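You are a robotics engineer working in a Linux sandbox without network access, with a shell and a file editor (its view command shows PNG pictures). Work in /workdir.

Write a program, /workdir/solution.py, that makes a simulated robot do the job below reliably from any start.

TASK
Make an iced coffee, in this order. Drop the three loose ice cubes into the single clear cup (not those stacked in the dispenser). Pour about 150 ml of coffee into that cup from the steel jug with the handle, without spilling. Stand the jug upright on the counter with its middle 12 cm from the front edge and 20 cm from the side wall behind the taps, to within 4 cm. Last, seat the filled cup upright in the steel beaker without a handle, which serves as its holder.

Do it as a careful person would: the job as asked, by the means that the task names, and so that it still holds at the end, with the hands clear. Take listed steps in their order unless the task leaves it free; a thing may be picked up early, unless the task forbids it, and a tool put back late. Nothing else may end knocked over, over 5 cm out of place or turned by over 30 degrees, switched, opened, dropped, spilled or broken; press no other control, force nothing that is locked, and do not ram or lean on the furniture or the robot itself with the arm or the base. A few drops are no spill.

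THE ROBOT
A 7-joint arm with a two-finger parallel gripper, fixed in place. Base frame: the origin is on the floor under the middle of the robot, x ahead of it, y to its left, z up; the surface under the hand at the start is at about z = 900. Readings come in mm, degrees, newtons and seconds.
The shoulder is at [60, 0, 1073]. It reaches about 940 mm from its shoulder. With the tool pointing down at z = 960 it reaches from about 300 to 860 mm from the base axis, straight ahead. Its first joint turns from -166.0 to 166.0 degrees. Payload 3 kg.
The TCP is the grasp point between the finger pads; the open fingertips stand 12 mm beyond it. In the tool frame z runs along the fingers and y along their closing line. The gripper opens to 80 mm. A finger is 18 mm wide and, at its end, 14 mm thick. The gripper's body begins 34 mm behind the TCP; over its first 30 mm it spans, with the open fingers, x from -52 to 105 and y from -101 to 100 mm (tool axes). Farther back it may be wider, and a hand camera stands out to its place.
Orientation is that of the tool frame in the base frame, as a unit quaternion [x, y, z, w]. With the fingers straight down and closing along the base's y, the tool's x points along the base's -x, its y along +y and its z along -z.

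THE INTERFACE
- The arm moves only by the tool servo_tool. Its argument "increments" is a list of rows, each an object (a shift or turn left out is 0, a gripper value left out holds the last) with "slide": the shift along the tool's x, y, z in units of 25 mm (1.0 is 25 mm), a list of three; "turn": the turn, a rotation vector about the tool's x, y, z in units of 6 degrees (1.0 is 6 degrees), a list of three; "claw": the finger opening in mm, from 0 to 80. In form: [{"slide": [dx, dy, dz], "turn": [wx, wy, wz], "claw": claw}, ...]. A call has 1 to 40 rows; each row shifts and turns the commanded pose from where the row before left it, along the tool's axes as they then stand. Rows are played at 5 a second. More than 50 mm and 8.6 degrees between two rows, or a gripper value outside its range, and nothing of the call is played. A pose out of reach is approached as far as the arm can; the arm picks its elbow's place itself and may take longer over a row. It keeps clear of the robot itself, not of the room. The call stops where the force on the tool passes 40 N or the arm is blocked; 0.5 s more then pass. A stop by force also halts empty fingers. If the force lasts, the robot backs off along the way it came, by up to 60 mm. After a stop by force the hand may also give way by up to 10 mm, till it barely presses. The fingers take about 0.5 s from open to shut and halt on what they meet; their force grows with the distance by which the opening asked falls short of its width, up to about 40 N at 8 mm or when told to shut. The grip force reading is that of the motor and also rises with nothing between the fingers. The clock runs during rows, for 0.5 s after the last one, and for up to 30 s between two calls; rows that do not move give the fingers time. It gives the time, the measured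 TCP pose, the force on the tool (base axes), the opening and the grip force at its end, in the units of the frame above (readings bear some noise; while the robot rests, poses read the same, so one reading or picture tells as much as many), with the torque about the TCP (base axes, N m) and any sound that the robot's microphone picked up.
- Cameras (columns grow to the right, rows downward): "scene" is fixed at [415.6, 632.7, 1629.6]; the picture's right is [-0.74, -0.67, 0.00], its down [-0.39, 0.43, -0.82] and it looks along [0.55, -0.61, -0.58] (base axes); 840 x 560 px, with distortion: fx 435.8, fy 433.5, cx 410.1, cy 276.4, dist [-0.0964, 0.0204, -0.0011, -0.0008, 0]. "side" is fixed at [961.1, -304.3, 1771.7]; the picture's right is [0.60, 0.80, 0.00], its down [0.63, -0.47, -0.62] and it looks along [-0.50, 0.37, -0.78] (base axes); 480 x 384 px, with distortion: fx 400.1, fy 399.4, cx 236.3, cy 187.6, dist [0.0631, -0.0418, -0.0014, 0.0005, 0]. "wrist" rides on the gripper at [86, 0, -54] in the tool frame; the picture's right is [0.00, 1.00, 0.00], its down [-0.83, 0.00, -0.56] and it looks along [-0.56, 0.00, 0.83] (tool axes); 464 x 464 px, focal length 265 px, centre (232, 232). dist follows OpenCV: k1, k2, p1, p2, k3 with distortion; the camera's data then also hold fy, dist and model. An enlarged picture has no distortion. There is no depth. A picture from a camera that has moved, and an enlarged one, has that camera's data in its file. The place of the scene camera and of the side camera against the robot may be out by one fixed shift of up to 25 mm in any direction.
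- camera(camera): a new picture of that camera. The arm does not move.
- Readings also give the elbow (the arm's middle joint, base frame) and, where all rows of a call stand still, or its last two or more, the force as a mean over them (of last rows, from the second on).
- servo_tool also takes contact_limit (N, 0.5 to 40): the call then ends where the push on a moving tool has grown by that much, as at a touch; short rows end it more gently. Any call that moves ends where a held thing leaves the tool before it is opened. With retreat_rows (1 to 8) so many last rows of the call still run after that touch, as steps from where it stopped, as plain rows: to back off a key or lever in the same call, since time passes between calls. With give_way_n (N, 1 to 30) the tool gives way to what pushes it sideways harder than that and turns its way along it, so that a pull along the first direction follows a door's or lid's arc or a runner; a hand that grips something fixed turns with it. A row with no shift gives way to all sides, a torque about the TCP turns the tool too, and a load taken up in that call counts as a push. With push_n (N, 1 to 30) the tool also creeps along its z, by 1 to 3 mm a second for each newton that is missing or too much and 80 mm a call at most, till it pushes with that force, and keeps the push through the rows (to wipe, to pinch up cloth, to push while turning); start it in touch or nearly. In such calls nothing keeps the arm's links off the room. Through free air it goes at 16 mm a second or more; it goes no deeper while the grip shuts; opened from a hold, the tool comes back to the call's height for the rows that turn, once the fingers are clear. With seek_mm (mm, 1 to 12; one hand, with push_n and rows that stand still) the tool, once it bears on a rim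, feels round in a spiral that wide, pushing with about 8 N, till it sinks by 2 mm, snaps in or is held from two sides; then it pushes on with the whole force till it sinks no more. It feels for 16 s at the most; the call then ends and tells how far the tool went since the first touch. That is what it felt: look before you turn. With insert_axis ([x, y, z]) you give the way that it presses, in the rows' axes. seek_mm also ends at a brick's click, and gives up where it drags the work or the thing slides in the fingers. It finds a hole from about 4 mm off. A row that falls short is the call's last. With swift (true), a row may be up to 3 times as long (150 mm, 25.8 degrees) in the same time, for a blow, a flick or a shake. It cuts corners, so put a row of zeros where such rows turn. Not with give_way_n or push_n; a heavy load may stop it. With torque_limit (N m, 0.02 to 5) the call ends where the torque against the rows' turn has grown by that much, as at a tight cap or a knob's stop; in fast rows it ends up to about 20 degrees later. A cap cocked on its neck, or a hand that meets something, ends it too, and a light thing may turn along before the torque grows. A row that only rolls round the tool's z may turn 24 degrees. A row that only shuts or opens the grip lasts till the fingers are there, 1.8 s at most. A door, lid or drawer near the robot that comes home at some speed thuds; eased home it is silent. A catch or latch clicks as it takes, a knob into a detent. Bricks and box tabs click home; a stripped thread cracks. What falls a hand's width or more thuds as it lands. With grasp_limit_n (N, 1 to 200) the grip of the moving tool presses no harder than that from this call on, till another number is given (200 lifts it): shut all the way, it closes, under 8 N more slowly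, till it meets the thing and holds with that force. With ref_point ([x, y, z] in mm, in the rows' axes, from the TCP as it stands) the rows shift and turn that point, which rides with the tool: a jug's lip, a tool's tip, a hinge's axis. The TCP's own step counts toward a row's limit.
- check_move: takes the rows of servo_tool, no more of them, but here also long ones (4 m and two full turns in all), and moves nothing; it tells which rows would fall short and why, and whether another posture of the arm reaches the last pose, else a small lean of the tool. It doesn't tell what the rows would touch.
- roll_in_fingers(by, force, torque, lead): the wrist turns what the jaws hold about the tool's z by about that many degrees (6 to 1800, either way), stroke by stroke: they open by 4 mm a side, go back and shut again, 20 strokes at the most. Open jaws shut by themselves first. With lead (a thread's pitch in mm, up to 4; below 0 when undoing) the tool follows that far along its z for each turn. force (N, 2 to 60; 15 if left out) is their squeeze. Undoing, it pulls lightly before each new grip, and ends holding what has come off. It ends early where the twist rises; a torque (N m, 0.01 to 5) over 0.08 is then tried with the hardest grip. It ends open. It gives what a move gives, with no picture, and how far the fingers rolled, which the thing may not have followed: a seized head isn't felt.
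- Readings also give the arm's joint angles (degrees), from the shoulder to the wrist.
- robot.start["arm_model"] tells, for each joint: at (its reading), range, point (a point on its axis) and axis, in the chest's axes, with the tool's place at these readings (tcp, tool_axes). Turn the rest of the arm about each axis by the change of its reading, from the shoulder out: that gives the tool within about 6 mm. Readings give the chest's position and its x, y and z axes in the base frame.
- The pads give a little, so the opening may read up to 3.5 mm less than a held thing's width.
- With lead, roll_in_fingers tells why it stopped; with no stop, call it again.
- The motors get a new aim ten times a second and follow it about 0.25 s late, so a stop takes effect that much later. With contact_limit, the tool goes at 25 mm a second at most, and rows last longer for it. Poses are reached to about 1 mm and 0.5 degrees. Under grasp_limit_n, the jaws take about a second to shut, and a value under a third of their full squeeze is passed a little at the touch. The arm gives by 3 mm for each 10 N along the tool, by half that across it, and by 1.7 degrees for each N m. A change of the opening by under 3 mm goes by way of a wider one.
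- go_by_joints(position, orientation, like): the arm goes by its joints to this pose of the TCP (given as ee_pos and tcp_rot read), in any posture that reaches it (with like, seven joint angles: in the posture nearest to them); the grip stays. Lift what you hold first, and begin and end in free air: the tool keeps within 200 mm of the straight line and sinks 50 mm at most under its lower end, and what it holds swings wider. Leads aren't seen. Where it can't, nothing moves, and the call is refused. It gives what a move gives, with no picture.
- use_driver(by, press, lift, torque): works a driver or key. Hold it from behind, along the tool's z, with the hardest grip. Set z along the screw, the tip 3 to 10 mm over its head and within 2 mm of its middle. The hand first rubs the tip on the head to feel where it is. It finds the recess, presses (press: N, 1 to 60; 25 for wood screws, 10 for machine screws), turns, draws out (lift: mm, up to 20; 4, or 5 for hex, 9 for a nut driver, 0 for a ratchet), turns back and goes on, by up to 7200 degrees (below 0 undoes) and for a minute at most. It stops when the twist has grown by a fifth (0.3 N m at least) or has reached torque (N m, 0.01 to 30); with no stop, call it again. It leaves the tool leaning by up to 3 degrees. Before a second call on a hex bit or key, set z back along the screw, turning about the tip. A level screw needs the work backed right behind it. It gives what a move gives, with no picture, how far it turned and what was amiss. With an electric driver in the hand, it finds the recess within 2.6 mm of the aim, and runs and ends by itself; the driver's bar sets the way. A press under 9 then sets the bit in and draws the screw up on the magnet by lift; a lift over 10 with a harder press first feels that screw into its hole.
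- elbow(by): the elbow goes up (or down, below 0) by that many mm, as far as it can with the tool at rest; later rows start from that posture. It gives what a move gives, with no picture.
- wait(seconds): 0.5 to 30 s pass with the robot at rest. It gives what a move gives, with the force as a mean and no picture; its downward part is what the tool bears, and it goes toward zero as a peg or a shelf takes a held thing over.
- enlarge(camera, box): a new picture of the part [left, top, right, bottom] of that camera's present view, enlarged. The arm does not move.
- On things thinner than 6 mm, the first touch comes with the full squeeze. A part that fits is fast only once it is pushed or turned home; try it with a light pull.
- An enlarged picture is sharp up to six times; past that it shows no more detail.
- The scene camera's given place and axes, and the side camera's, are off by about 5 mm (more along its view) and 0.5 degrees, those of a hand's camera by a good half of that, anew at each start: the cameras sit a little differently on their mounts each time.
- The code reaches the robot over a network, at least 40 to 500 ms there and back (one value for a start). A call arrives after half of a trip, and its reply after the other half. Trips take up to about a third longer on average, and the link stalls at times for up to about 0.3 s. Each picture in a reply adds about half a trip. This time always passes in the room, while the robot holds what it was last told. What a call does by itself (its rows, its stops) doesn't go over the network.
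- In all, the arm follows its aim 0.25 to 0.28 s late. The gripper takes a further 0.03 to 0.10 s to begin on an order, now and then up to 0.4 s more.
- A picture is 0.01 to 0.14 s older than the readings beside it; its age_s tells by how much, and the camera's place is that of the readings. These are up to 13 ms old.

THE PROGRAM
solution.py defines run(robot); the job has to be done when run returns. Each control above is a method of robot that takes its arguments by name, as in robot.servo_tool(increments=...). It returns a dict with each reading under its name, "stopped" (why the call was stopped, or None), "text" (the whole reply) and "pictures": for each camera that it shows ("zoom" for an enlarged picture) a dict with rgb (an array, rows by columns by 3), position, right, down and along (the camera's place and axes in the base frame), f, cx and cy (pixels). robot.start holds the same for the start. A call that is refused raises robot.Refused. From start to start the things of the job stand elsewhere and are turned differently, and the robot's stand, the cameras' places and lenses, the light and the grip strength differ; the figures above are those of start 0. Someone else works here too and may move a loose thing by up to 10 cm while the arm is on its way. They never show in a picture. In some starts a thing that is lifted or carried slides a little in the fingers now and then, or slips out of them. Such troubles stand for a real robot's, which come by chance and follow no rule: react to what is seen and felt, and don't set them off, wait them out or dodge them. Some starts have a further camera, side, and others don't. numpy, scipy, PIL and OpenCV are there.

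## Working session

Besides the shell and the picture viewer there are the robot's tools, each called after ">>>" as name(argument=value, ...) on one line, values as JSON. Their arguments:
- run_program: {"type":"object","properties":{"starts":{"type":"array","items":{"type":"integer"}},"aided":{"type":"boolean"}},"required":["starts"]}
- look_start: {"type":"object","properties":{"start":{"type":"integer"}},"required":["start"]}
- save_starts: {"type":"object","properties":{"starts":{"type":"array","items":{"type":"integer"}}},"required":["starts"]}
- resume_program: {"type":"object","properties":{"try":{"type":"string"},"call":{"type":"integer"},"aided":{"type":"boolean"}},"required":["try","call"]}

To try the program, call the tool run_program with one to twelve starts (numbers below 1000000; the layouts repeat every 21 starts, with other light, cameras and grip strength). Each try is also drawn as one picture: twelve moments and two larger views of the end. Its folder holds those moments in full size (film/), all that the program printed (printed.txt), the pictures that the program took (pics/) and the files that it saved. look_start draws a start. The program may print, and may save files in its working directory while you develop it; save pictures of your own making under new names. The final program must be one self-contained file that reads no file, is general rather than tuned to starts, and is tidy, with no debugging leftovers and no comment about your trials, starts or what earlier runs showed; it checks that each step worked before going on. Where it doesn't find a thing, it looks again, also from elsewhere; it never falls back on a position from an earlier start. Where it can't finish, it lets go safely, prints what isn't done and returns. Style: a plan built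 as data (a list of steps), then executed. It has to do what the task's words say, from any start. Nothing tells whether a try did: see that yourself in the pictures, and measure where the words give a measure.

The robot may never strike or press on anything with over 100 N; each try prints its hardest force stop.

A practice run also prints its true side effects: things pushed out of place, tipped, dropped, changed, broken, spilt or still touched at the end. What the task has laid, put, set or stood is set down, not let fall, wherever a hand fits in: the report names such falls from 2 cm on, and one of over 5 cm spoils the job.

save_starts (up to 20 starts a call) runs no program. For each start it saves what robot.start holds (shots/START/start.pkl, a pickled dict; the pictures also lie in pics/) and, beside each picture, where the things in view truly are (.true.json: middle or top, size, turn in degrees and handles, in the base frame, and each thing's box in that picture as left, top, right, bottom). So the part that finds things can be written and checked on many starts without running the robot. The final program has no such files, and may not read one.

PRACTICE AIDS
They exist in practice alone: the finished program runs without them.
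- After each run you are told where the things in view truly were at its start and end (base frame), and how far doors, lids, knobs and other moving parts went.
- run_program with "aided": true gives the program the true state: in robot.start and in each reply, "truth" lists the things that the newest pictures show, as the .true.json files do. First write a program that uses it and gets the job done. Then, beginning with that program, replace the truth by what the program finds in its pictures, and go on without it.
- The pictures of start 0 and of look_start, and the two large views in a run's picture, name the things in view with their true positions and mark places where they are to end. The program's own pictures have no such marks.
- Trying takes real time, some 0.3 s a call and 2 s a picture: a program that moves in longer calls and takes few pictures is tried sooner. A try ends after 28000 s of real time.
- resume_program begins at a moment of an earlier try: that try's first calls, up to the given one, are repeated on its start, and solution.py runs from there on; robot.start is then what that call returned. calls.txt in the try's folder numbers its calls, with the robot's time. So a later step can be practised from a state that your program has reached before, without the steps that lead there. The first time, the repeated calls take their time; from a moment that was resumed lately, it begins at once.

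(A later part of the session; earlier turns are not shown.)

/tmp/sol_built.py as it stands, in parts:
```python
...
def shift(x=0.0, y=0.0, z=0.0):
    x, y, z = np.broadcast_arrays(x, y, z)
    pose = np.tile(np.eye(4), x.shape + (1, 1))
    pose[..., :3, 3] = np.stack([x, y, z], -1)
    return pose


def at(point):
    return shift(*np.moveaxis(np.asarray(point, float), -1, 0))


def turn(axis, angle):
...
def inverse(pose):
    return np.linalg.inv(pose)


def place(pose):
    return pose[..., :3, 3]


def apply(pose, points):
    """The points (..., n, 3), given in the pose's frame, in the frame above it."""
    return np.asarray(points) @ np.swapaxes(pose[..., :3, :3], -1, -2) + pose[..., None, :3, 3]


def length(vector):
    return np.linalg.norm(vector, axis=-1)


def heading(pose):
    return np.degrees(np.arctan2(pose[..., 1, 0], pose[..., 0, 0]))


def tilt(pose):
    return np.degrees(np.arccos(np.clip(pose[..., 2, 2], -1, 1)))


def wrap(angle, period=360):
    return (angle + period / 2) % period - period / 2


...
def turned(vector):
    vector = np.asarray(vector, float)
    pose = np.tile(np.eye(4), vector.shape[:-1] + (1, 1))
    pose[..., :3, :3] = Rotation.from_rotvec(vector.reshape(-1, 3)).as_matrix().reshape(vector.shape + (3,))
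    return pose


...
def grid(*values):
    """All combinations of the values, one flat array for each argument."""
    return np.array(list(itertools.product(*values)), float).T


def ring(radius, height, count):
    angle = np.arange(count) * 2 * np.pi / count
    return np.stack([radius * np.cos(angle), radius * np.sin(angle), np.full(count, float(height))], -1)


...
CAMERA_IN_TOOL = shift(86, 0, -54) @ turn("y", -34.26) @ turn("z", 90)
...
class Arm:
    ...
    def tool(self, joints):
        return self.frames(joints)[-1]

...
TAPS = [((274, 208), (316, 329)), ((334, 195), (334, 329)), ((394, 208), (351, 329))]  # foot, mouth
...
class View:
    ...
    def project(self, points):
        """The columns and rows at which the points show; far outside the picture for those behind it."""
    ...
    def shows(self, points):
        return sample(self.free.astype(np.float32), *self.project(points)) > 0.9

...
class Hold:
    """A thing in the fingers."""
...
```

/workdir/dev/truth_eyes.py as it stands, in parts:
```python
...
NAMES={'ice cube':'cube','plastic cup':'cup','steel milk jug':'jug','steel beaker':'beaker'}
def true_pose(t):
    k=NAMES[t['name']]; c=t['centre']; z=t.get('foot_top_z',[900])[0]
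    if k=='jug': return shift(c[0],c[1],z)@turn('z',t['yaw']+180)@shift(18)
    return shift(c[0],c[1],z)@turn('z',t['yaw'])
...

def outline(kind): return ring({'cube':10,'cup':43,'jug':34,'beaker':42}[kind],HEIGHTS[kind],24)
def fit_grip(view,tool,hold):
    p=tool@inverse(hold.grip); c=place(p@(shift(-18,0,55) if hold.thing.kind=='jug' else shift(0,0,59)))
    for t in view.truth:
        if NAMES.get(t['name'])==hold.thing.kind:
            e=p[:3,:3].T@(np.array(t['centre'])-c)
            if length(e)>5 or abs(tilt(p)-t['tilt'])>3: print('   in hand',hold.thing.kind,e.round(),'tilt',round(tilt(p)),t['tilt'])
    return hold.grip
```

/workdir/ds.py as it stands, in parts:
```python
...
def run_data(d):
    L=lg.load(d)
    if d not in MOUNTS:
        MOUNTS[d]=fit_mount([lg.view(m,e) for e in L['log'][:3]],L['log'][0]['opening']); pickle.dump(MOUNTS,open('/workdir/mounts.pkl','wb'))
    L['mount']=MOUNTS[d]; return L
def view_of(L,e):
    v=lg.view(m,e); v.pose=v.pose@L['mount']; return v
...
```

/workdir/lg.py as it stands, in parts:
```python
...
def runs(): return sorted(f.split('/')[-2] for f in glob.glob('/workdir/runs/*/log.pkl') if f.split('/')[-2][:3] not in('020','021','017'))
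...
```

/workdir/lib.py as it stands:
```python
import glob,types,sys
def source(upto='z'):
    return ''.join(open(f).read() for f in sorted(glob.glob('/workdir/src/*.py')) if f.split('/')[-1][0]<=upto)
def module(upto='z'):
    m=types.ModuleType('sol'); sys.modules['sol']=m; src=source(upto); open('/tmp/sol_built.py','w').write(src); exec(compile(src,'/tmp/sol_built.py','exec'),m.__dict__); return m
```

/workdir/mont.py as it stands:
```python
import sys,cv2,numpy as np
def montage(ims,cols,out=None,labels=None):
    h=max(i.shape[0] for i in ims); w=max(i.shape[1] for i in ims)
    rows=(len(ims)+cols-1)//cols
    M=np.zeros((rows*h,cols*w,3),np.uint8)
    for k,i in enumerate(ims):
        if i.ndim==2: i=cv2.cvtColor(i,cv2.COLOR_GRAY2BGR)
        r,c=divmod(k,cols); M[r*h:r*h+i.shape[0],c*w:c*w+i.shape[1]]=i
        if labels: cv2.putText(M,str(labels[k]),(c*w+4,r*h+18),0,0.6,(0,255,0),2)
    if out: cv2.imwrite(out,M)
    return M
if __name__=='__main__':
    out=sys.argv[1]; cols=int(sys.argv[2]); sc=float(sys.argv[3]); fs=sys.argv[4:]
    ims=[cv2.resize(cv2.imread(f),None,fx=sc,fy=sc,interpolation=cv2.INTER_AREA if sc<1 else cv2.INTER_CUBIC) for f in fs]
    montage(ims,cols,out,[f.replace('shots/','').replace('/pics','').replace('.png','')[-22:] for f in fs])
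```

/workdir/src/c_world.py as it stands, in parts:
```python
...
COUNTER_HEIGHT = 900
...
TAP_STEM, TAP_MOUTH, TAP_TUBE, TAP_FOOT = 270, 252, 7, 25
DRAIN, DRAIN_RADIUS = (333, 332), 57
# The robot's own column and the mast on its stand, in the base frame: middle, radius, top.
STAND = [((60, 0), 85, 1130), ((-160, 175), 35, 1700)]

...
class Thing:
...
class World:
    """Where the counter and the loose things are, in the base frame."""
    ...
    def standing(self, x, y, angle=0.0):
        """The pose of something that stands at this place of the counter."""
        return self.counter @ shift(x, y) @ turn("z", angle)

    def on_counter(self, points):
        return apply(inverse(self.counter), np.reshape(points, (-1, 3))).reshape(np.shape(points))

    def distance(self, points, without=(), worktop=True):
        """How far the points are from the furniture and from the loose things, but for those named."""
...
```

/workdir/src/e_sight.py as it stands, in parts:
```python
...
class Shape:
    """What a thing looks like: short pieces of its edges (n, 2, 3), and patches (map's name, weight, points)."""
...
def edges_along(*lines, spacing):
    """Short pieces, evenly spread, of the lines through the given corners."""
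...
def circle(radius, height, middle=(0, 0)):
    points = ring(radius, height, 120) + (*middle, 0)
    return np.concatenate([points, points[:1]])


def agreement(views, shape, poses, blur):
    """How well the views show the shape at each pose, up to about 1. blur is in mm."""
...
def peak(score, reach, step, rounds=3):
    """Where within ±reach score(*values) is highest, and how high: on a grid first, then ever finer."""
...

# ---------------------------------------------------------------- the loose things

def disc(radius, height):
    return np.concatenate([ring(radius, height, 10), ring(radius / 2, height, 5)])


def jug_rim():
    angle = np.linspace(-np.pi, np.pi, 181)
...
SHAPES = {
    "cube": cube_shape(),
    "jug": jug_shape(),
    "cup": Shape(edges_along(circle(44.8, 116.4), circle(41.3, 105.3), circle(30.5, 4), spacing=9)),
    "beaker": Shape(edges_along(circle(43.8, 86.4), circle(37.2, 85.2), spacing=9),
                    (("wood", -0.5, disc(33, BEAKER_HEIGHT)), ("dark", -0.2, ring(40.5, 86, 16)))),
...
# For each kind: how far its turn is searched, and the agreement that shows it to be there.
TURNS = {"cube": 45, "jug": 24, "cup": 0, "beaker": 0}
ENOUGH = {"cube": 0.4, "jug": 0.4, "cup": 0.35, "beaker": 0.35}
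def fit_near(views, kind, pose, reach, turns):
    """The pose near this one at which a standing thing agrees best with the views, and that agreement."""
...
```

```bash
cd /workdir; python3 - <<'E'
s=open('src/e_sight.py').read()
a=s.index('# ---------------------------------------------------------------- the loose things')
counter='''# ---------------------------------------------------------------- the counter

def disc(radius, height):
    return np.concatenate([ring(radius, height, 10), ring(radius / 2, height, 5)])


def counter_shape():
    """Its front edge, the foot of the wall, the drain, the pick-up trays and the round plate, and the wood between."""
    trays = [[(200, y, 16), (305, y, 16), (305, y + 118, 16), (200, y + 118, 16)] for y in (608, 811, 1014)]
    edges = edges_along([(0, 0, 0), (0, 560, 0)], [(46, 560, 0), (46, 0, 0), (800, 0, 0)], *trays,
                        circle(DRAIN_RADIUS, 2, DRAIN), circle(PLATE_RADIUS, 3, PLATE), spacing=25)
    wood = grid(range(75, 640, 70), range(35, 1200, 70), (0,)).T
    wood = wood[(length(wood[:, :2] - DRAIN) > DRAIN_RADIUS + 20) & (length(wood[:, :2] - PLATE) > PLATE_RADIUS + 20)
                & ((wood[:, 0] > 330) | (wood[:, 1] < 580))]
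    beyond = [grid((-150, -60, 20), range(40, 1200, 80), (0,)).T, grid(range(60, 800, 80), (0,), (30, 120)).T]
    fittings = [grid((150, 270), (667, 870, 1073), (16,)).T, disc(35, 0) + (*DRAIN, 0), disc(130, 0) + (*PLATE, 0)]
    return Shape(edges, (("wood", 1, wood), ("wood", -0.6, np.concatenate(beyond)),
                         ("wood", -0.6, np.concatenate(fittings))))


COUNTER = counter_shape()


def guess_counter(views):
    """The counter's rough pose, with the robot anywhere in front of it and turned any way."""
    def counter(x, y, angle):
        return turn("z", angle) @ shift(x + 300, y - 550, COUNTER_HEIGHT)

    return counter(*peak(lambda *at: agreement(views, COUNTER, counter(*at), 25), (200, 400, 180), (40, 40, 5), 1)[0])


def fit_counter(views, pose):
    """The counter's pose near this one, and how well it agrees with the views."""
    for blur in (12, 5, 2):
        def moved(x, y, angle):
            return pose @ shift(300, 400) @ turn("z", angle) @ shift(x - 300, y - 400)

        step = np.multiply(blur, (1, 1, 0.15))
        best, score = peak(lambda *move: agreement(views, COUNTER, moved(*move), blur), 4 * step, step, 2)
        pose = moved(*best)
    return pose, score


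'''
rest=s[a:].replace('''def disc(radius, height):
    return np.concatenate([ring(radius, height, 10), ring(radius / 2, height, 5)])


''','')
rest+='''

def outline(kind):
    return SHAPES[kind].edges[:, 0]


def candidates(views, world, kind, without=None):
    """The likeliest free places for such a thing, best first: (pose, agreement)."""
    across, along = np.arange(30, 780, 5), np.arange(15, 920, 5)
    poses = world.standing(*grid(across, along))
    room = world.distance(place(poses @ shift(z=12)), without=(without,), worktop=False)
    possible = (room > FOOT[kind]) & (length(place(poses)[:, :2]) < 1050)
    if kind == "cube":
        possible &= length(world.on_counter(place(poses))[:, :2] - DRAIN) > DRAIN_RADIUS + 3
    scores = np.full(len(poses), -np.inf)
    scores[possible] = agreement(views, SHAPES[kind], poses[possible], 3)
    tops = ndimage.maximum_filter(scores.reshape(len(across), -1), 7).ravel() == scores
    best = np.argsort(np.where(tops, -scores, np.inf))[:8]
    found = [fit_near(views, kind, pose, 6, SYMMETRY[kind] / 2) for pose in poses[best]]
    return sorted(found, key=lambda option: -option[1])


def fit_grip(view, tool, hold):
    """A pinched wall can slide down between the pads, slide along the rim, and swivel. Gives the grip and its agreement."""
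    grip, shape = hold.grip, Shape(SHAPES[hold.thing.kind].edges)
    for blur, reach, step in ((2, (15, 24, 18), (2.5, 3, 6)), (0.7, (2, 3, 6), (1, 1, 2))):
        up = grip[2, :3] * (1, 0, 1) / length(grip[2, ::2])

        def moved(slide, swivel, roll):
            return turn("z", roll) @ grip @ at(np.multiply.outer(slide, up)) @ turn("y", swivel)

        best, score = peak(lambda *move: agreement([view], shape, tool @ inverse(moved(*move)), blur), reach, step, 2)
        grip = moved(*best)
    return grip, score
'''
rest=rest.replace('''TURNS = {"cube": 45''','''SYMMETRY = {"cube": 90, "jug": 360, "cup": 0, "beaker": 0}
FOOT = {"cube": 6, "jug": 30, "cup": 22, "beaker": 30}
TURNS = {"cube": 45''')
open('src/e_sight.py','w').write(s[:a]+counter+rest)
w=open('src/c_world.py').read()
w=w.replace("DRAIN, DRAIN_RADIUS = (333, 332), 57\n","DRAIN, DRAIN_RADIUS = (333, 332), 57\nPLATE, PLATE_RADIUS = (572, 1087), 160\n")
open('src/c_world.py','w').write(w)
E
cat > c2.py <<'E'
from ds import *
import sys,time
for d in lg.runs()[int(sys.argv[1])::2]:
    L=run_data(d); E=L['log'][:6]; V=[view_of(L,e) for e in E]; t=E[-1]['counter']; t0=time.time()
    p,s=fit_counter(V,t@shift(10,-10)@turn('z',2)); e=inverse(t@shift(200,300))@p@shift(200,300)
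    print(d,'counter',place(e)[:2].round(1),heading(e).round(2),round(s,2))
    W=World(p); T=[x for e in E for x in e['truth']]
    for kind,n in (('beaker',1),('jug',1),('cup',1),('cube',3)):
        C=candidates(V,W,kind); tp=np.array([true_pose(x) for x in T if NAMES[x['name']]==kind]); out=[]
        for q,s in C[:n+2]:
            k=length(place(tp)-place(q)).argmin(); dd=length(place(tp[k])-place(q))
            out.append(f"{s:.2f}:{dd:.0f}"+(f"/{wrap(heading(q)-heading(tp[k]),SYMMETRY[kind]):.0f}" if SYMMETRY[kind] and dd<10 else '')+(str(W.on_counter(place(q))[:2].round()) if dd>10 and s>.35 else ''))
        print('   ',kind,*out); W.things+=[Thing(kind,q) for q,s in C[:n]]
    print('   t',round(time.time()-t0,1),flush=True)
E
OMP_NUM_THREADS=1 python3 c2.py 0 > /tmp/o1 & OMP_NUM_THREADS=1 python3 c2.py 1; wait; cat /tmp/o1
```

```text
019_start0 counter [ 6.3 -1.8] 0.54 1.49
    beaker 0.87:2 0.08:154 0.08:495
    jug 0.86:3/-0 0.25:135 0.22:590
    cup 0.65:3 0.22:172 0.19:90
    cube 0.64:2/1 0.63:3/6 0.57:2/7 0.40:134[ 37. 290.] 0.39:389[593. 205.]
   t 4.3
019_start12 counter [ 2.4 -1.6] 0.05 1.48
    beaker 0.75:2 0.15:233 0.12:401
    jug 0.80:1/-1 0.38:66[ 55. 539.] 0.28:127
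    cup 0.69:4 0.16:458 0.14:162
    cube 0.79:3/-2 0.68:1/-3 0.53:1/5 0.42:443[596. 200.] 0.37:683[633. 808.]
   t 4.1
019_start17 counter [-0.4  2. ] 0.01 1.43
    beaker 0.77:1 0.14:267 0.14:225
    jug 0.77:2/-0 0.30:409 0.29:207
    cup 0.71:1 0.14:323 0.14:259
    cube 0.79:3/-1 0.78:5/4 0.76:3/5 0.44:285[ 39. 555.] 0.35:325[ 23. 593.]
   t 4.0
025_start1 counter [ 4.8 -3.1] 0.39 1.48
    beaker 0.83:2 0.18:314 0.11:424
    jug 0.83:1/-1 0.34:97 0.30:79
    cup 0.68:3 0.15:325 0.13:284
    cube 1.12:2/-2 0.98:2/4 0.80:3/-0 0.53:542[ 26. 785.] 0.42:357[545. 204.]
   t 3.4
025_start2 counter [ 3.2 -2.6] 0.2 1.48
    beaker 0.70:4 0.16:283 0.14:559
    jug 0.76:1/-2 0.35:414 0.34:103
    cup 0.67:2 0.17:212 0.13:376
    cube 0.92:1/-2 0.89:1/2 0.69:2/-1 0.55:325[ 32. 559.] 0.54:364[ 27. 599.]
   t 3.4
025_start7 counter [1.2 1.4] 0.31 1.56
    beaker 0.83:1 0.16:472 0.15:280
    jug 0.71:2/-1 0.31:485 0.30:65
    cup 0.63:1 0.15:89 0.14:472
    cube 1.00:2/-0 0.97:2/1 0.76:2/-2 0.36:138[36. 34.] 0.33:121
   t 3.4
018_start3 counter [ 1.6 -1. ] -0.03 1.44
    beaker 0.72:2 0.16:287 0.12:502
    jug 0.83:2/-1 0.33:184 0.21:595
    cup 0.66:1 0.19:371 0.15:193
    cube 1.04:2/0 0.97:3/3 0.56:2/-3 0.40:462[605. 209.] 0.39:76[ 37. 147.]
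   t 4.3
019_start1 counter [ 4.1 -3.2] 0.28 1.47
    beaker 0.82:1 0.19:313 0.11:425
    jug 0.81:1/-1 0.34:97 0.32:98
    cup 0.69:3 0.16:324 0.13:286
    cube 1.14:2/-3 1.00:2/4 0.79:3/1 0.56:541[ 26. 784.] 0.40:357[545. 206.]
   t 4.1
019_start14 counter [ 4.2 -1.3] 0.31 1.44
    beaker 0.73:2 0.20:489 0.11:564
    jug 0.83:1/-1 0.28:96 0.25:131
    cup 0.53:2 0.16:318 0.13:233
    cube 0.92:2/-1 0.79:2/3 0.58:1/-3 0.40:603[ 27. 785.] 0.39:373[600. 207.]
   t 4.0
019_start9 counter [4.5 0.6] 0.54 1.53
    beaker 0.76:2 0.24:339 0.20:477
    jug 0.81:2/-1 0.29:489 0.28:155
    cup 0.66:3 0.17:438 0.15:330
    cube 0.94:2/-0 0.72:2/-2 0.69:2/-1 0.44:96[ 38. 299.] 0.41:346[571. 210.]
   t 3.6
025_start12 counter [ 2.5 -1.6] 0.05 1.48
    beaker 0.75:2 0.15:232 0.12:401
    jug 0.80:2/-1 0.39:67[ 54. 537.] 0.28:128
    cup 0.69:4 0.15:460 0.14:161
    cube 0.78:3/-0 0.68:1/-2 0.52:1/6 0.41:437[589. 199.] 0.36:496[ 35. 819.]
   t 3.6
025_start5 counter [ 3.3 -2.4] 0.54 1.55
    beaker 0.81:3 0.18:80 0.13:602
    jug 0.89:1/-0 0.34:496 0.29:223
    cup 0.70:2 0.16:129 0.14:246
    cube 0.91:0/-2 0.86:1/-3 0.65:2/1 0.41:373[590. 206.] 0.39:336[549. 206.]
   t 3.5
025_start9 counter [ 4.5 -0.1] 0.54 1.54
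    beaker 0.77:2 0.27:331 0.21:477
    jug 0.79:1/-1 0.31:117 0.31:487
    cup 0.65:2 0.17:439 0.15:330
    cube 0.95:2/2 0.72:2/-2 0.68:2/-2 0.43:343[568. 212.] 0.42:363[588. 212.]
   t 3.4
```

```bash
cd /workdir; cat > c3.py <<'E'
from ds import *
trays = [[(200, y, 16), (305, y, 16), (305, y + 118, 16), (200, y + 118, 16)] for y in (608, 811, 1014)]
G={'u0':[[(0,0,0),(0,560,0)]],'u46':[[(46,560,0),(46,0,0)]],'wall':[[(46,0,0),(800,0,0)]],'drain':[circle(57,2,DRAIN)],'plate':[circle(160,3,PLATE)],'t0':trays[:1],'t1':trays[1:2],
 'f0':[circle(24,3,TAPS[0][0])],'f1':[circle(24,3,TAPS[1][0])],'f2':[circle(24,3,TAPS[2][0])]}
D=[]
for d in lg.runs():
    if d[:3]=='025' or d in('019_start0','019_start14','019_start17','018_start3'):
        L=run_data(d); E=L['log'][:6]; D.append(([view_of(L,e) for e in E],E[-1]['counter']))
for k,l in G.items():
    S=Shape(edges_along(*l,spacing=10))
    b,s=peak(lambda x,y,z:sum(agreement(V,S,t@shift(x,y,z),1.5) for V,t in D)/len(D),(8,8,8),(2,2,2),2); 
    b0,s0=peak(lambda x,y:sum(agreement(V,S,t@shift(x,y,0),1.5) for V,t in D)/len(D),(8,8),(2,2),2); print(k,b,round(s,2),b0,round(s0,2))
E
python3 c3.py
cat > c4.py <<'E'
from ds import *
import mont
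rng=np.random.default_rng(0); ims=[]
for d in lg.runs():
    if d[:3]!='025': continue
    L=run_data(d)
    for i,e in enumerate(L['log']):
        if e['who'][0]=='measure_hold':
            v=view_of(L,e); k=e['held']; h=Hold(Thing(k,None),e['grip']); t=[t for t in e['truth'] if NAMES[t['name']]==k]
            g,s=fit_grip(v,e['tool'],h); out=[]
            for G in (e['grip'],g):
                p=e['tool']@inverse(G); c=place(p@(shift(-18,0,55) if k=='jug' else shift(0,0,59)))
                if t: out+=[(p[:3,:3].T@(np.array(t[0]['centre'])-c)).round(1),round(tilt(p)-t[0]['tilt'],1)]
            print(d,i,k,e['who'][1],round(s,2),*out,'shows',v.shows(apply(p,outline(k))).mean().round(2))
            im=lg.bgr(e)
            for G,col in ((e['grip'],(0,0,255)),(g,(0,255,0))):
                c,r=v.project(apply(e['tool']@inverse(G),outline(k)))
                for x,y in zip(c,r): cv2.circle(im,(int(x),int(y)),1,col,-1)
            ims.append(cv2.resize(im,(310,310),interpolation=cv2.INTER_AREA))
mont.montage(ims,6,'v/s.png')
E
python3 c4.py
```

```text
u0 [ 3.  -8.5 -2. ] 0.65 [ 3.5 -7. ] 0.65
u46 [ 2.   6.  -3.5] 0.7 [ 3. -6.] 0.68
wall [ 6.5 -2.  -3.5] 0.54 [5.5 0.5] 0.53
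drain [0.5 2.5 0.5] 0.66 [0.5 2.5] 0.66
plate [-6.   4.  -3.5] 0.21 [-6.5  2. ] 0.21
t0 [ 0.  -0.5 -3. ] 0.77 [ 0.5 -1. ] 0.75
t1 [ 0.  -0.5 -3. ] 0.68 [ 1. -2.] 0.67
f0 [ 4.  -3.  -3.5] 0.48 [ 3.  -1.5] 0.46
f1 [ 8.  -5.5 -6. ] 0.44 [ 6.  -2.5] 0.41
f2 [ 7.   0.  -4.5] 0.43 [6. 2.] 0.4
025_start1 33 jug pour 0.67 [-0.4  2.4 -0.6] -0.6 [ 5.8  6.7 -2.8] 8.2 shows 0.33
025_start1 35 jug pour 0.66 [ 0.9  3.1 -2. ] 1.8 [1.7 3.  4.3] 2.5 shows 0.43
025_start1 37 jug stand_jug 0.57 [ 8.8  8.1 -7.3] -13.4 [-9.4 -0.   9.6] 12.1 shows 0.48
025_start1 48 cup seat_cup 0.46 [ 0.9 -0.5  0.2] -0.8 [0.8 0.1 0.5] -0.3 shows 0.59
025_start12 33 jug pour 0.61 [-0.8 -2.1 -0.2] -0.7 [ 0.6 -2.8  1.3] 1.5 shows 0.3
025_start12 35 jug pour 0.64 [-0.1 -2.4  0.2] -0.1 [ 0.8 -4.4  1.3] 0.5 shows 0.25
025_start12 37 jug stand_jug 0.53 [-0.  -3.6  0. ] -0.5 [ 0.3 -3.5  1.8] -0.2 shows 0.28
025_start12 44 cup seat_cup 0.44 [-1.6  0.9 -0.9] -0.6 [-2.2  1.2  0.6] -0.2 shows 0.65
025_start2 28 jug pour 0.65 [ 2.3  2.5 -1.3] -1.7 [14.2  9.9 -8.3] 13.5 shows 0.36
025_start2 30 jug pour 0.73 [ 3.   2.3 -0.8] 1.8 [12.5  8.8 -9. ] 12.9 shows 0.36
025_start2 32 jug stand_jug 0.6 [ 7.9  6.2 -2.7] -10.9 [14.4 10.2 -6.2] -2.4 shows 0.34
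025_start2 43 cup seat_cup 0.46 [ 0.3 -0.1 -1.2] -0.7 [  5.4 -12.9  -8.9] 13.2 shows 0.43
025_start5 28 jug pour 0.66 [ 2.7 -2.7 -0.8] -0.6 [ 24.6  -8.9 -11.6] 27.8 shows 0.38
025_start5 30 jug pour 0.53 [ 2.4 -2.4 -0.9] 0.8 [17.6 -7.2 -9.9] 19.7 shows 0.36
025_start5 32 jug stand_jug 0.63 [ 2.9 -2.3 -1.5] -1.8 [ 20.7  -7.5 -12. ] 20.7 shows 0.36
025_start5 39 cup seat_cup 0.37 [-2.1 -0.5 -0.6] -0.6 [-2.  -9.9 -9.8] 8.4 shows 0.47
025_start7 33 jug pour 0.69 [-0.7 -2.5 -0.2] -0.9 [ 2.1 -6.   2.6] 2.9 shows 0.28
025_start7 35 jug pour 0.72 [ 0.  -2.7  0. ] -0.1 [ 2.1 -5.9  1.8] 1.8 shows 0.28
025_start7 37 jug stand_jug 0.72 [-0.1 -2.2 -0.3] -0.7 [ 1.3 -4.5  2.7] 0.8 shows 0.26
025_start7 44 cup seat_cup 0.46 [ 0.1 -0.1 -0.4] -0.8 [-0.  -0.5  1.5] -0.4 shows 0.68
025_start9 28 jug pour 0.46 [ -3.3  -7.5 -26. ] -5.8 [ 28.7 -24.6 -10.5] 25.1 shows 0.43
025_start9 42 jug pour 0.43 [-2.4 -3.9 -2. ] 0.1 [-1.4 -2.6 -2.6] 2.2 shows 0.28
025_start9 44 jug pour 0.42 [-1.8 -3.3 -1.5] 0.1 [-3.3 -2.8  2.7] -2.3 shows 0.26
025_start9 46 jug stand_jug 0.41 [-2.3 -3.1 -1.3] -0.6 [-1.1 -2.  -2. ] 1.9 shows 0.3
025_start9 53 cup seat_cup 0.39 [-1.  -1.1  0. ] -0.6 [-2.5 -5.3 -0.3] 3.8 shows 0.54
```

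View /workdir/v/s.png

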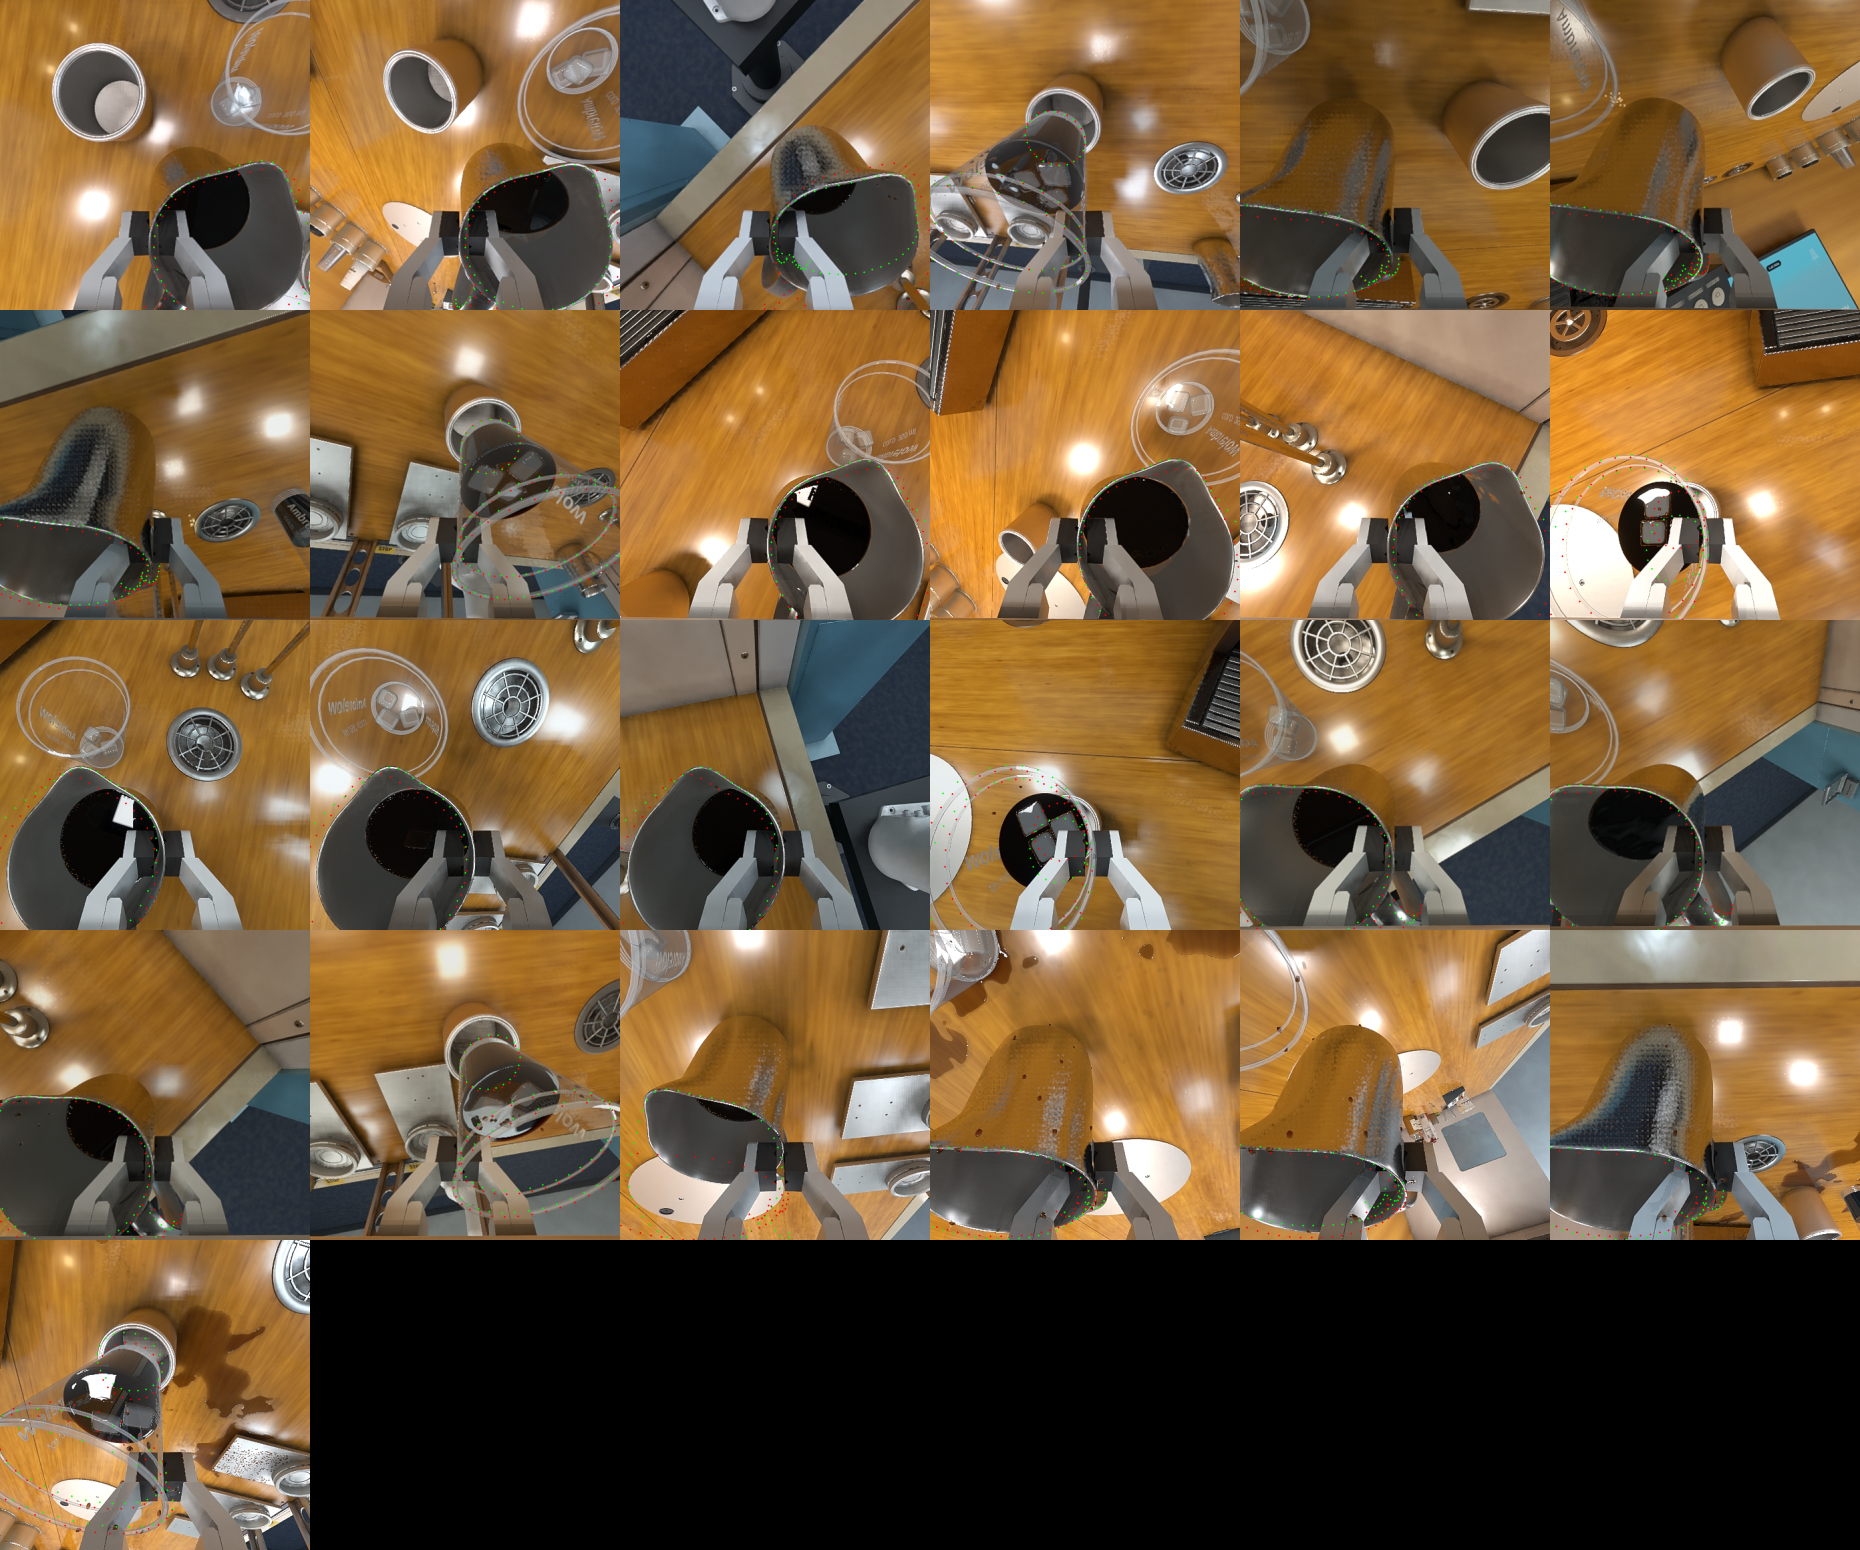

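```bash
cd /workdir; cat > c5.py <<'E'
from ds import *
import mont
ims=[]
for d in ('025_start5','025_start2','025_start7'):
    L=run_data(d); print(d,place(CAMERA_IN_TOOL@L['mount']).round(1),[(i,e['who'][:2]) for i,e in enumerate(L['log']) if 24<i<34])
    k=[i for i,e in enumerate(L['log']) if e['who'][0]=='measure_hold'][0]
    j=[i for i,e in enumerate(L['log'][:k]) if e['who'][:2]==['expect','take']][-1]
    for i in (j,k):
        e=L['log'][i]; v=view_of(L,e); t=[t for t in e['truth'] if NAMES[t['name']]=='jug'][0]; print(t)
        p=true_pose(t) if i==j else e['tool']@inverse(e['grip'])
        if i==k: print('yaw',heading(p),t['yaw']+180)
        im=cv2.resize(lg.bgr(e),None,fx=1.35,fy=1.35); c,r=v.project(apply(p,outline('jug')))
        for x,y in zip(c,r): cv2.circle(im,(int(x*1.35),int(y*1.35)),1,(0,255,0),-1)
        ims.append(im)
mont.montage(ims[::2]+ims[1::2],3,'v/s.png')
E
python3 c5.py
```

```text
025_start5 [ 85.9  -1.8 -51. ] [(25, ['expect', 'take']), (26, ['expect', 'take']), (27, ['look_at', 'inspect']), (28, ['measure_hold', 'pour']), (29, ['expect', 'pour']), (30, ['measure_hold', 'pour']), (31, ['expect', 'pour']), (32, ['measure_hold', 'stand_jug']), (33, ['look_at', 'inspect'])]
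{'name': 'steel milk jug', 'centre': [477.0, 118.0, 955.0], 'size': [125.0, 86.0, 110.0], 'yaw': 144.0, 'tilt': 0, 'foot_top_z': [900.0, 1010.0], 'handles': [[428.0, 154.0, 970.0]]}
{'name': 'steel milk jug', 'centre': [654.0, 159.0, 1014.0], 'size': [125.0, 86.0, 110.0], 'yaw': 119.0, 'tilt': 1, 'foot_top_z': [957.0, 1070.0], 'handles': [[625.0, 213.0, 1028.0]]}
yaw -57.1081394103959 299.0
025_start2 [ 85.4   1.4 -52.2] [(25, ['expect', 'take']), (26, ['expect', 'take']), (27, ['look_at', 'inspect']), (28, ['measure_hold', 'pour']), (29, ['expect', 'pour']), (30, ['measure_hold', 'pour']), (31, ['expect', 'pour']), (32, ['measure_hold', 'stand_jug']), (33, ['look_at', 'inspect'])]
{'name': 'steel milk jug', 'centre': [576.0, 145.0, 955.0], 'size': [125.0, 86.0, 110.0], 'yaw': -68.0, 'tilt': 0, 'foot_top_z': [900.0, 1010.0], 'handles': [[599.0, 89.0, 970.0]]}
{'name': 'steel milk jug', 'centre': [664.0, 489.0, 1013.0], 'size': [125.0, 86.0, 110.0], 'yaw': 136.0, 'tilt': 2, 'foot_top_z': [956.0, 1071.0], 'handles': [[620.0, 531.0, 1027.0]]}
yaw -51.16163174698973 316.0
025_start7 [ 84.4   3.  -52.9] [(25, ['look_at', 'inspect']), (26, ['expect', 'take']), (27, ['expect', 'take']), (28, ['look_at', 'inspect']), (29, ['look_at', 'inspect']), (30, ['expect', 'take']), (31, ['expect', 'take']), (32, ['look_at', 'inspect']), (33, ['measure_hold', 'pour'])]
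{'name': 'steel milk jug', 'centre': [217.0, 449.0, 955.0], 'size': [125.0, 86.0, 110.0], 'yaw': -1.0, 'tilt': 0, 'foot_top_z': [900.0, 1010.0], 'handles': [[278.0, 448.0, 970.0]]}
{'name': 'steel milk jug', 'centre': [237.0, 483.0, 1014.0], 'size': [125.0, 86.0, 110.0], 'yaw': -78.0, 'tilt': 1, 'foot_top_z': [958.0, 1070.0], 'handles': [[249.0, 424.0, 1029.0]]}
yaw 105.78598293822817 102.0
```

View /workdir/v/s.png

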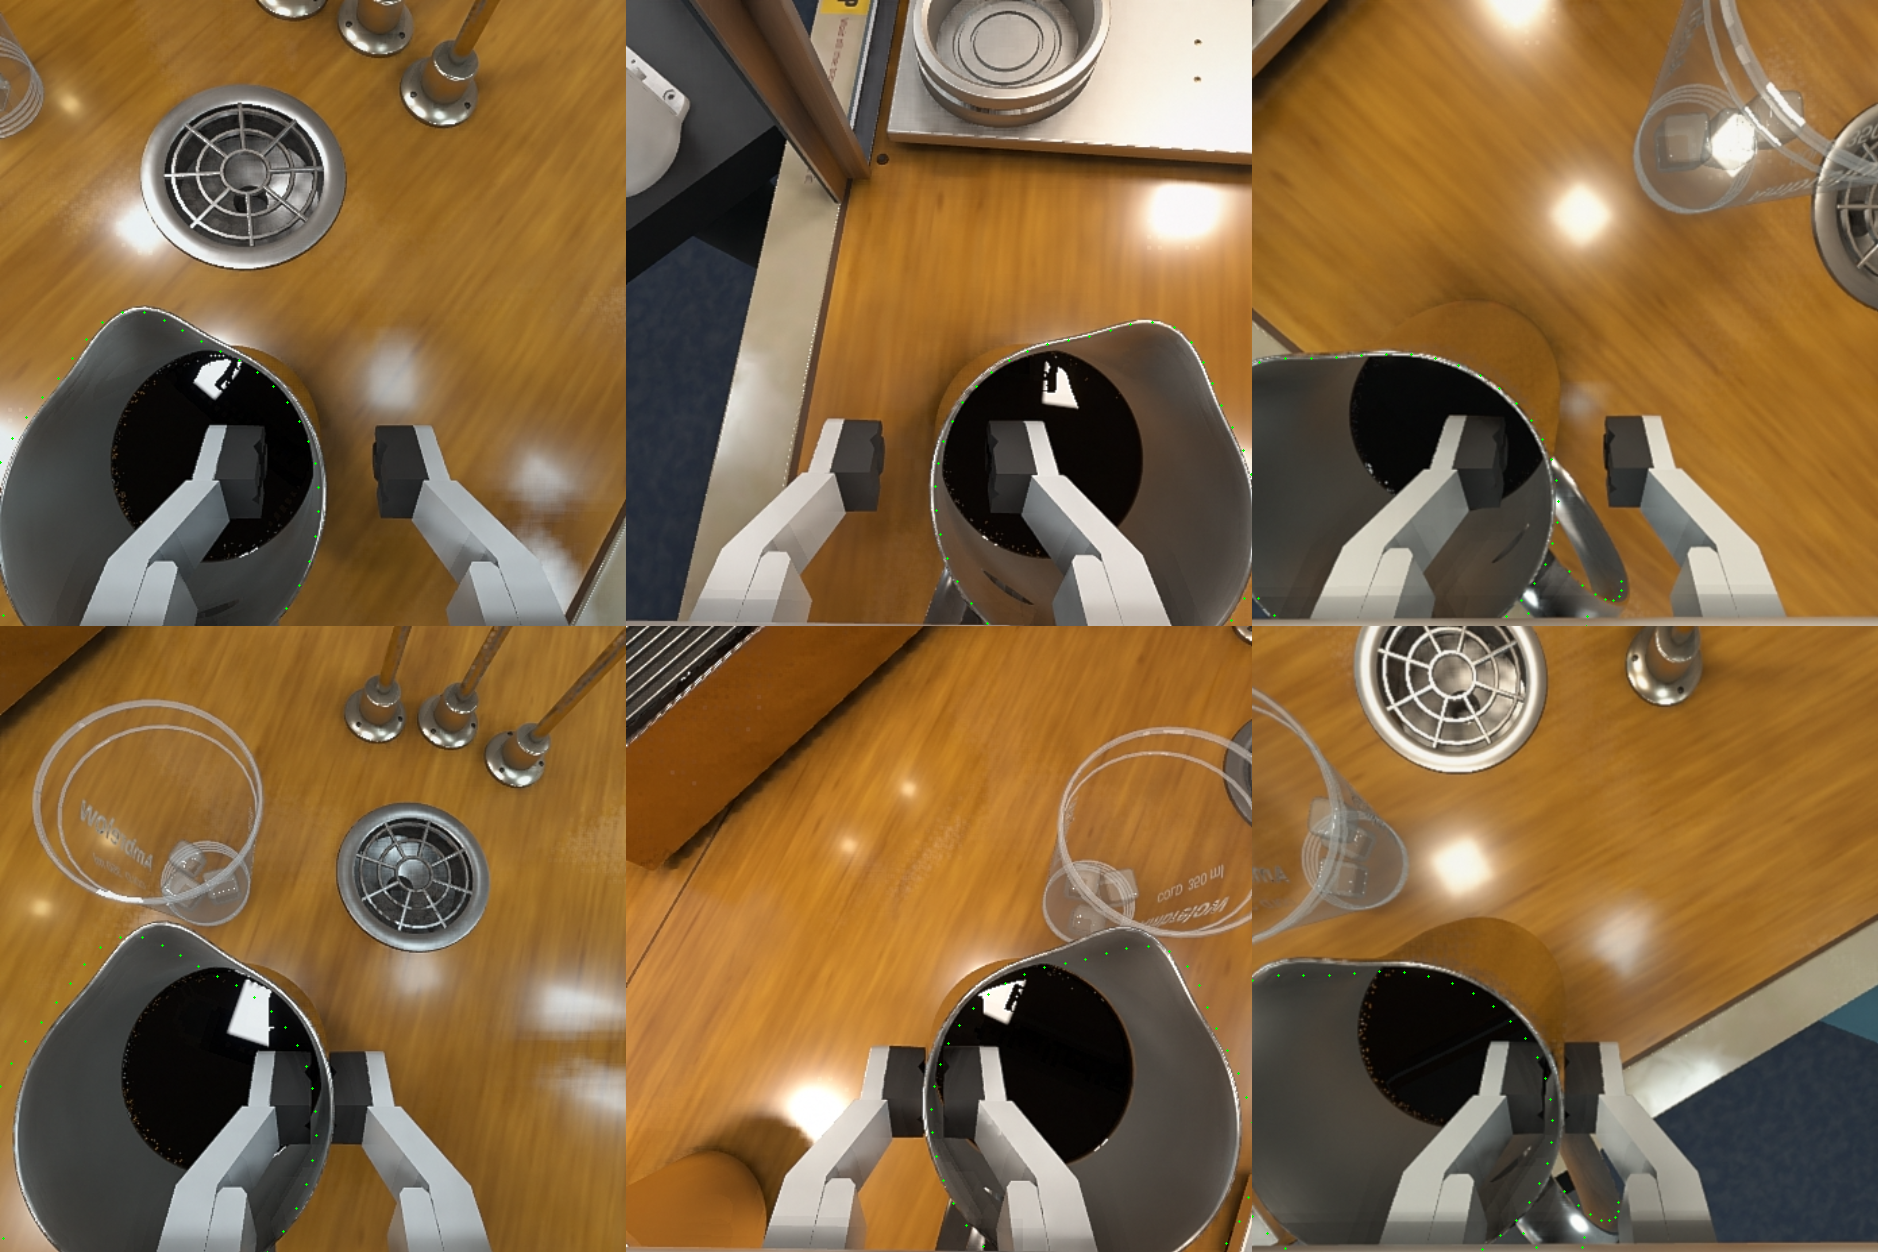

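```bash
cd /workdir; cat > c4.py <<'E'
from ds import *
import mont,sys,time
def fit_grip(view, tool, hold, lam=0.01):
    grip, shape = hold.grip, Shape(SHAPES[hold.thing.kind].edges)
    up = grip[2, :3] * (1, 0, 1) / length(grip[2, ::2])
    pinch = np.eye(4); pinch[:3,:3]=np.transpose([np.cross((0,1,0),up),(0,1,0),up])
    play=np.array([2,1.5,8,2,8,5])
    def moved(moves):
        return grip@pinch@at(moves[...,:3])@turned(np.radians(moves[...,3:]))@inverse(pinch)
    def score(moves,blur):
        return agreement([view],shape,tool@inverse(moved(moves)),blur)-lam*np.log1p((moves/play)**2).sum(-1)
    rng=np.random.default_rng(0)
    tried=rng.normal(size=(3000,6))*play*1.3
    for blur in (3,3,2,2,1.3,1.3,.8,.8,.8,.8):
        s=score(tried,blur); best=tried[np.argsort(-s)[:40]]
        tried=np.concatenate([best,best[rng.integers(40,size=600)]+rng.multivariate_normal(np.zeros(6),np.cov(best.T)*.5+np.diag(play*.04)**2,600)])
    b=best[:10].mean(0)
    return moved(b),agreement([view],shape,tool@inverse(moved(b[None])),.8)[0],b
ims=[]
for d in lg.runs():
    if d[:3]<'025': continue
    L=run_data(d)
    for i,e in enumerate(L['log']):
        if e['who'][0]=='measure_hold':
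            v=view_of(L,e); k=e['held']; h=Hold(Thing(k,None),e['grip']); t=[t for t in e['truth'] if NAMES[t['name']]==k]; t0=time.time()
            g,s,b=fit_grip(v,e['tool'],h,float(sys.argv[1])); out=[]
            for G in (e['grip'],g):
                p=e['tool']@inverse(G); c=place(p@(shift(-18,0,55) if k=='jug' else shift(0,0,59)))
                if t: out+=[(p[:3,:3].T@(np.array(t[0]['centre'])-c)).round(0),round(tilt(p)-t[0]['tilt']),round(wrap(heading(p)-t[0]['yaw']-180))if k=='jug' else '','|']
            print(d[4:],i,k,round(s,2),*out,b.round(0))
print(time.time()-t0)
E
python3 c4.py 0.02
```

```text
start1 33 jug 0.78 [-0.  2. -1.] -1 -2 | [-1. -0.  1.] 0 0 | [ 0.  2.  2.  1. -1. -3.]
start1 35 jug 0.79 [ 1.  3. -2.] 2 -2 | [-0. -0.  2.] 0 1 | [-1.  3.  3.  0. -3. -3.]
start1 37 jug 0.82 [ 9.  8. -7.] -13 1 | [ 2. -1. -0.] 0 -1 | [ -1.   2.   4.   3. -14.   0.]
start1 48 cup 0.53 [ 1. -0.  0.] -1  | [ 0. -2. -0.] -1  | [ 1. -1. -0. -0. -0. -0.]
start12 33 jug 0.65 [-1. -2. -0.] -1 2 | [-0. -2.  1.] 1 2 | [ 1.  0.  1. -1.  2. -0.]
start12 35 jug 0.62 [-0. -2.  0.] 0 4 | [-0. -1. -0.] 1 0 | [ 0. -1. -0. -1.  1.  3.]
start12 37 jug 0.62 [-0. -4.  0.] -1 3 | [ 1. -2.  2.] -1 2 | [-1. -2.  2. -0. -0.  1.]
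start12 44 cup 0.48 [-2.  1. -1.] -1  | [-4.  4.  1.] 1  | [-0. -1.  3. -1.  2.  2.]
start2 28 jug 0.86 [ 2.  2. -1.] -2 -7 | [ 0.  1. -0.] -1 -2 | [ 0.  2.  1. -0. -0. -5.]
start2 30 jug 0.84 [ 3.  2. -1.] 2 -8 | [ 1.  1. -1.] 2 -4 | [ 1.  1.  0.  0.  0. -4.]
start2 32 jug 0.83 [ 8.  6. -3.] -11 -6 | [ 2.  0. -0.] -3 -1 | [-1.  3.  1.  0. -8. -5.]
start2 43 cup 0.33 [ 0. -0. -1.] -1  | [  9. -19. -11.] 18  | [ -1.   0. -11.   2.  19.  -2.]
start5 28 jug 0.95 [ 3. -3. -1.] -1 4 | [-0.  1.  1.] -1 0 | [ 2. -4.  2.  0. -0.  4.]
start5 30 jug 0.87 [ 2. -2. -1.] 1 5 | [2. 0. 1.] 3 1 | [ 2. -3.  3.  0.  3.  3.]
start5 32 jug 0.9 [ 3. -2. -1.] -2 4 | [-1.  2. -0.] -1 0 | [ 2. -4.  1. -0. -1.  4.]
start5 39 cup 0.45 [-2. -1. -1.] -1  | [-4. -2.  5.] 7  | [ 2.  1.  5. -0.  7.  5.]
start7 33 jug 0.85 [-1. -2. -0.] -1 4 | [-2. -0.  1.] 1 -2 | [-1. -2.  1.  0. -2.  6.]
start7 35 jug 0.82 [ 0. -3.  0.] 0 5 | [ 0. -1.  0.] 0 2 | [-0. -2.  0. -1.  0.  3.]
start7 37 jug 0.82 [-0. -2. -0.] -1 4 | [-1.  0.  1.] 1 -1 | [-1. -2.  1. -0. -2.  5.]
start7 44 cup 0.53 [ 0. -0. -0.] -1  | [ 1. -0. -1.] 0  | [ 2.  1. -1.  1.  1.  1.]
start9 28 jug 0.82 [ -3.  -8. -26.] -6 2 | [ 0.  1. -1.] 1 0 | [-1. -1. 22. -6. -1.  2.]
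start9 42 jug 0.47 [-2. -4. -2.] 0 -3 | [ 4. -4.  0.] 3 3 | [-1. -1.  2. -2.  2. -6.]
start9 44 jug 0.47 [-2. -3. -1.] 0 -4 | [-0. -3.  0.] 0 -4 | [-1. -1.  2.  0.  0. -0.]
start9 46 jug 0.46 [-2. -3. -1.] -1 -4 | [ 3. -1.  0.] 1 0 | [-1. -3.  2. -1.  1. -4.]
start9 53 cup 0.46 [-1. -1.  0.] -1  | [ -2. -13.  -3.] 5  | [ 1. -1. -4. -1. -7.  8.]
0.11884212493896484
```

```bash
cd /workdir; cat > c5.py <<'E'
from ds import *
import mont
ims=[]
for d in lg.runs():
    if d[:3]<'025': continue
    L=run_data(d)
    for i,e in enumerate(L['log']):
      if e['who'][0]=='measure_hold' and e['held']=='cup':
        v=view_of(L,e); p=e['tool']@inverse(e['grip']); t=[t for t in e['truth'] if NAMES[t['name']]=='cup'][0]
        p=at(np.array(t['centre'])-place(p@shift(z=59)))@p
        im=cv2.resize(lg.bgr(e),None,fx=1.35,fy=1.35); c,r=v.project(apply(p,np.concatenate([outline('cup'),ring(35.5,65,30)])))
        for x,y in zip(c,r): cv2.circle(im,(int(x*1.35),int(y*1.35)),1,(0,255,0),-1)
        ims.append(im)
mont.montage(ims,3,'v/s.png')
E
python3 c5.py
```

```text
(no output)
```

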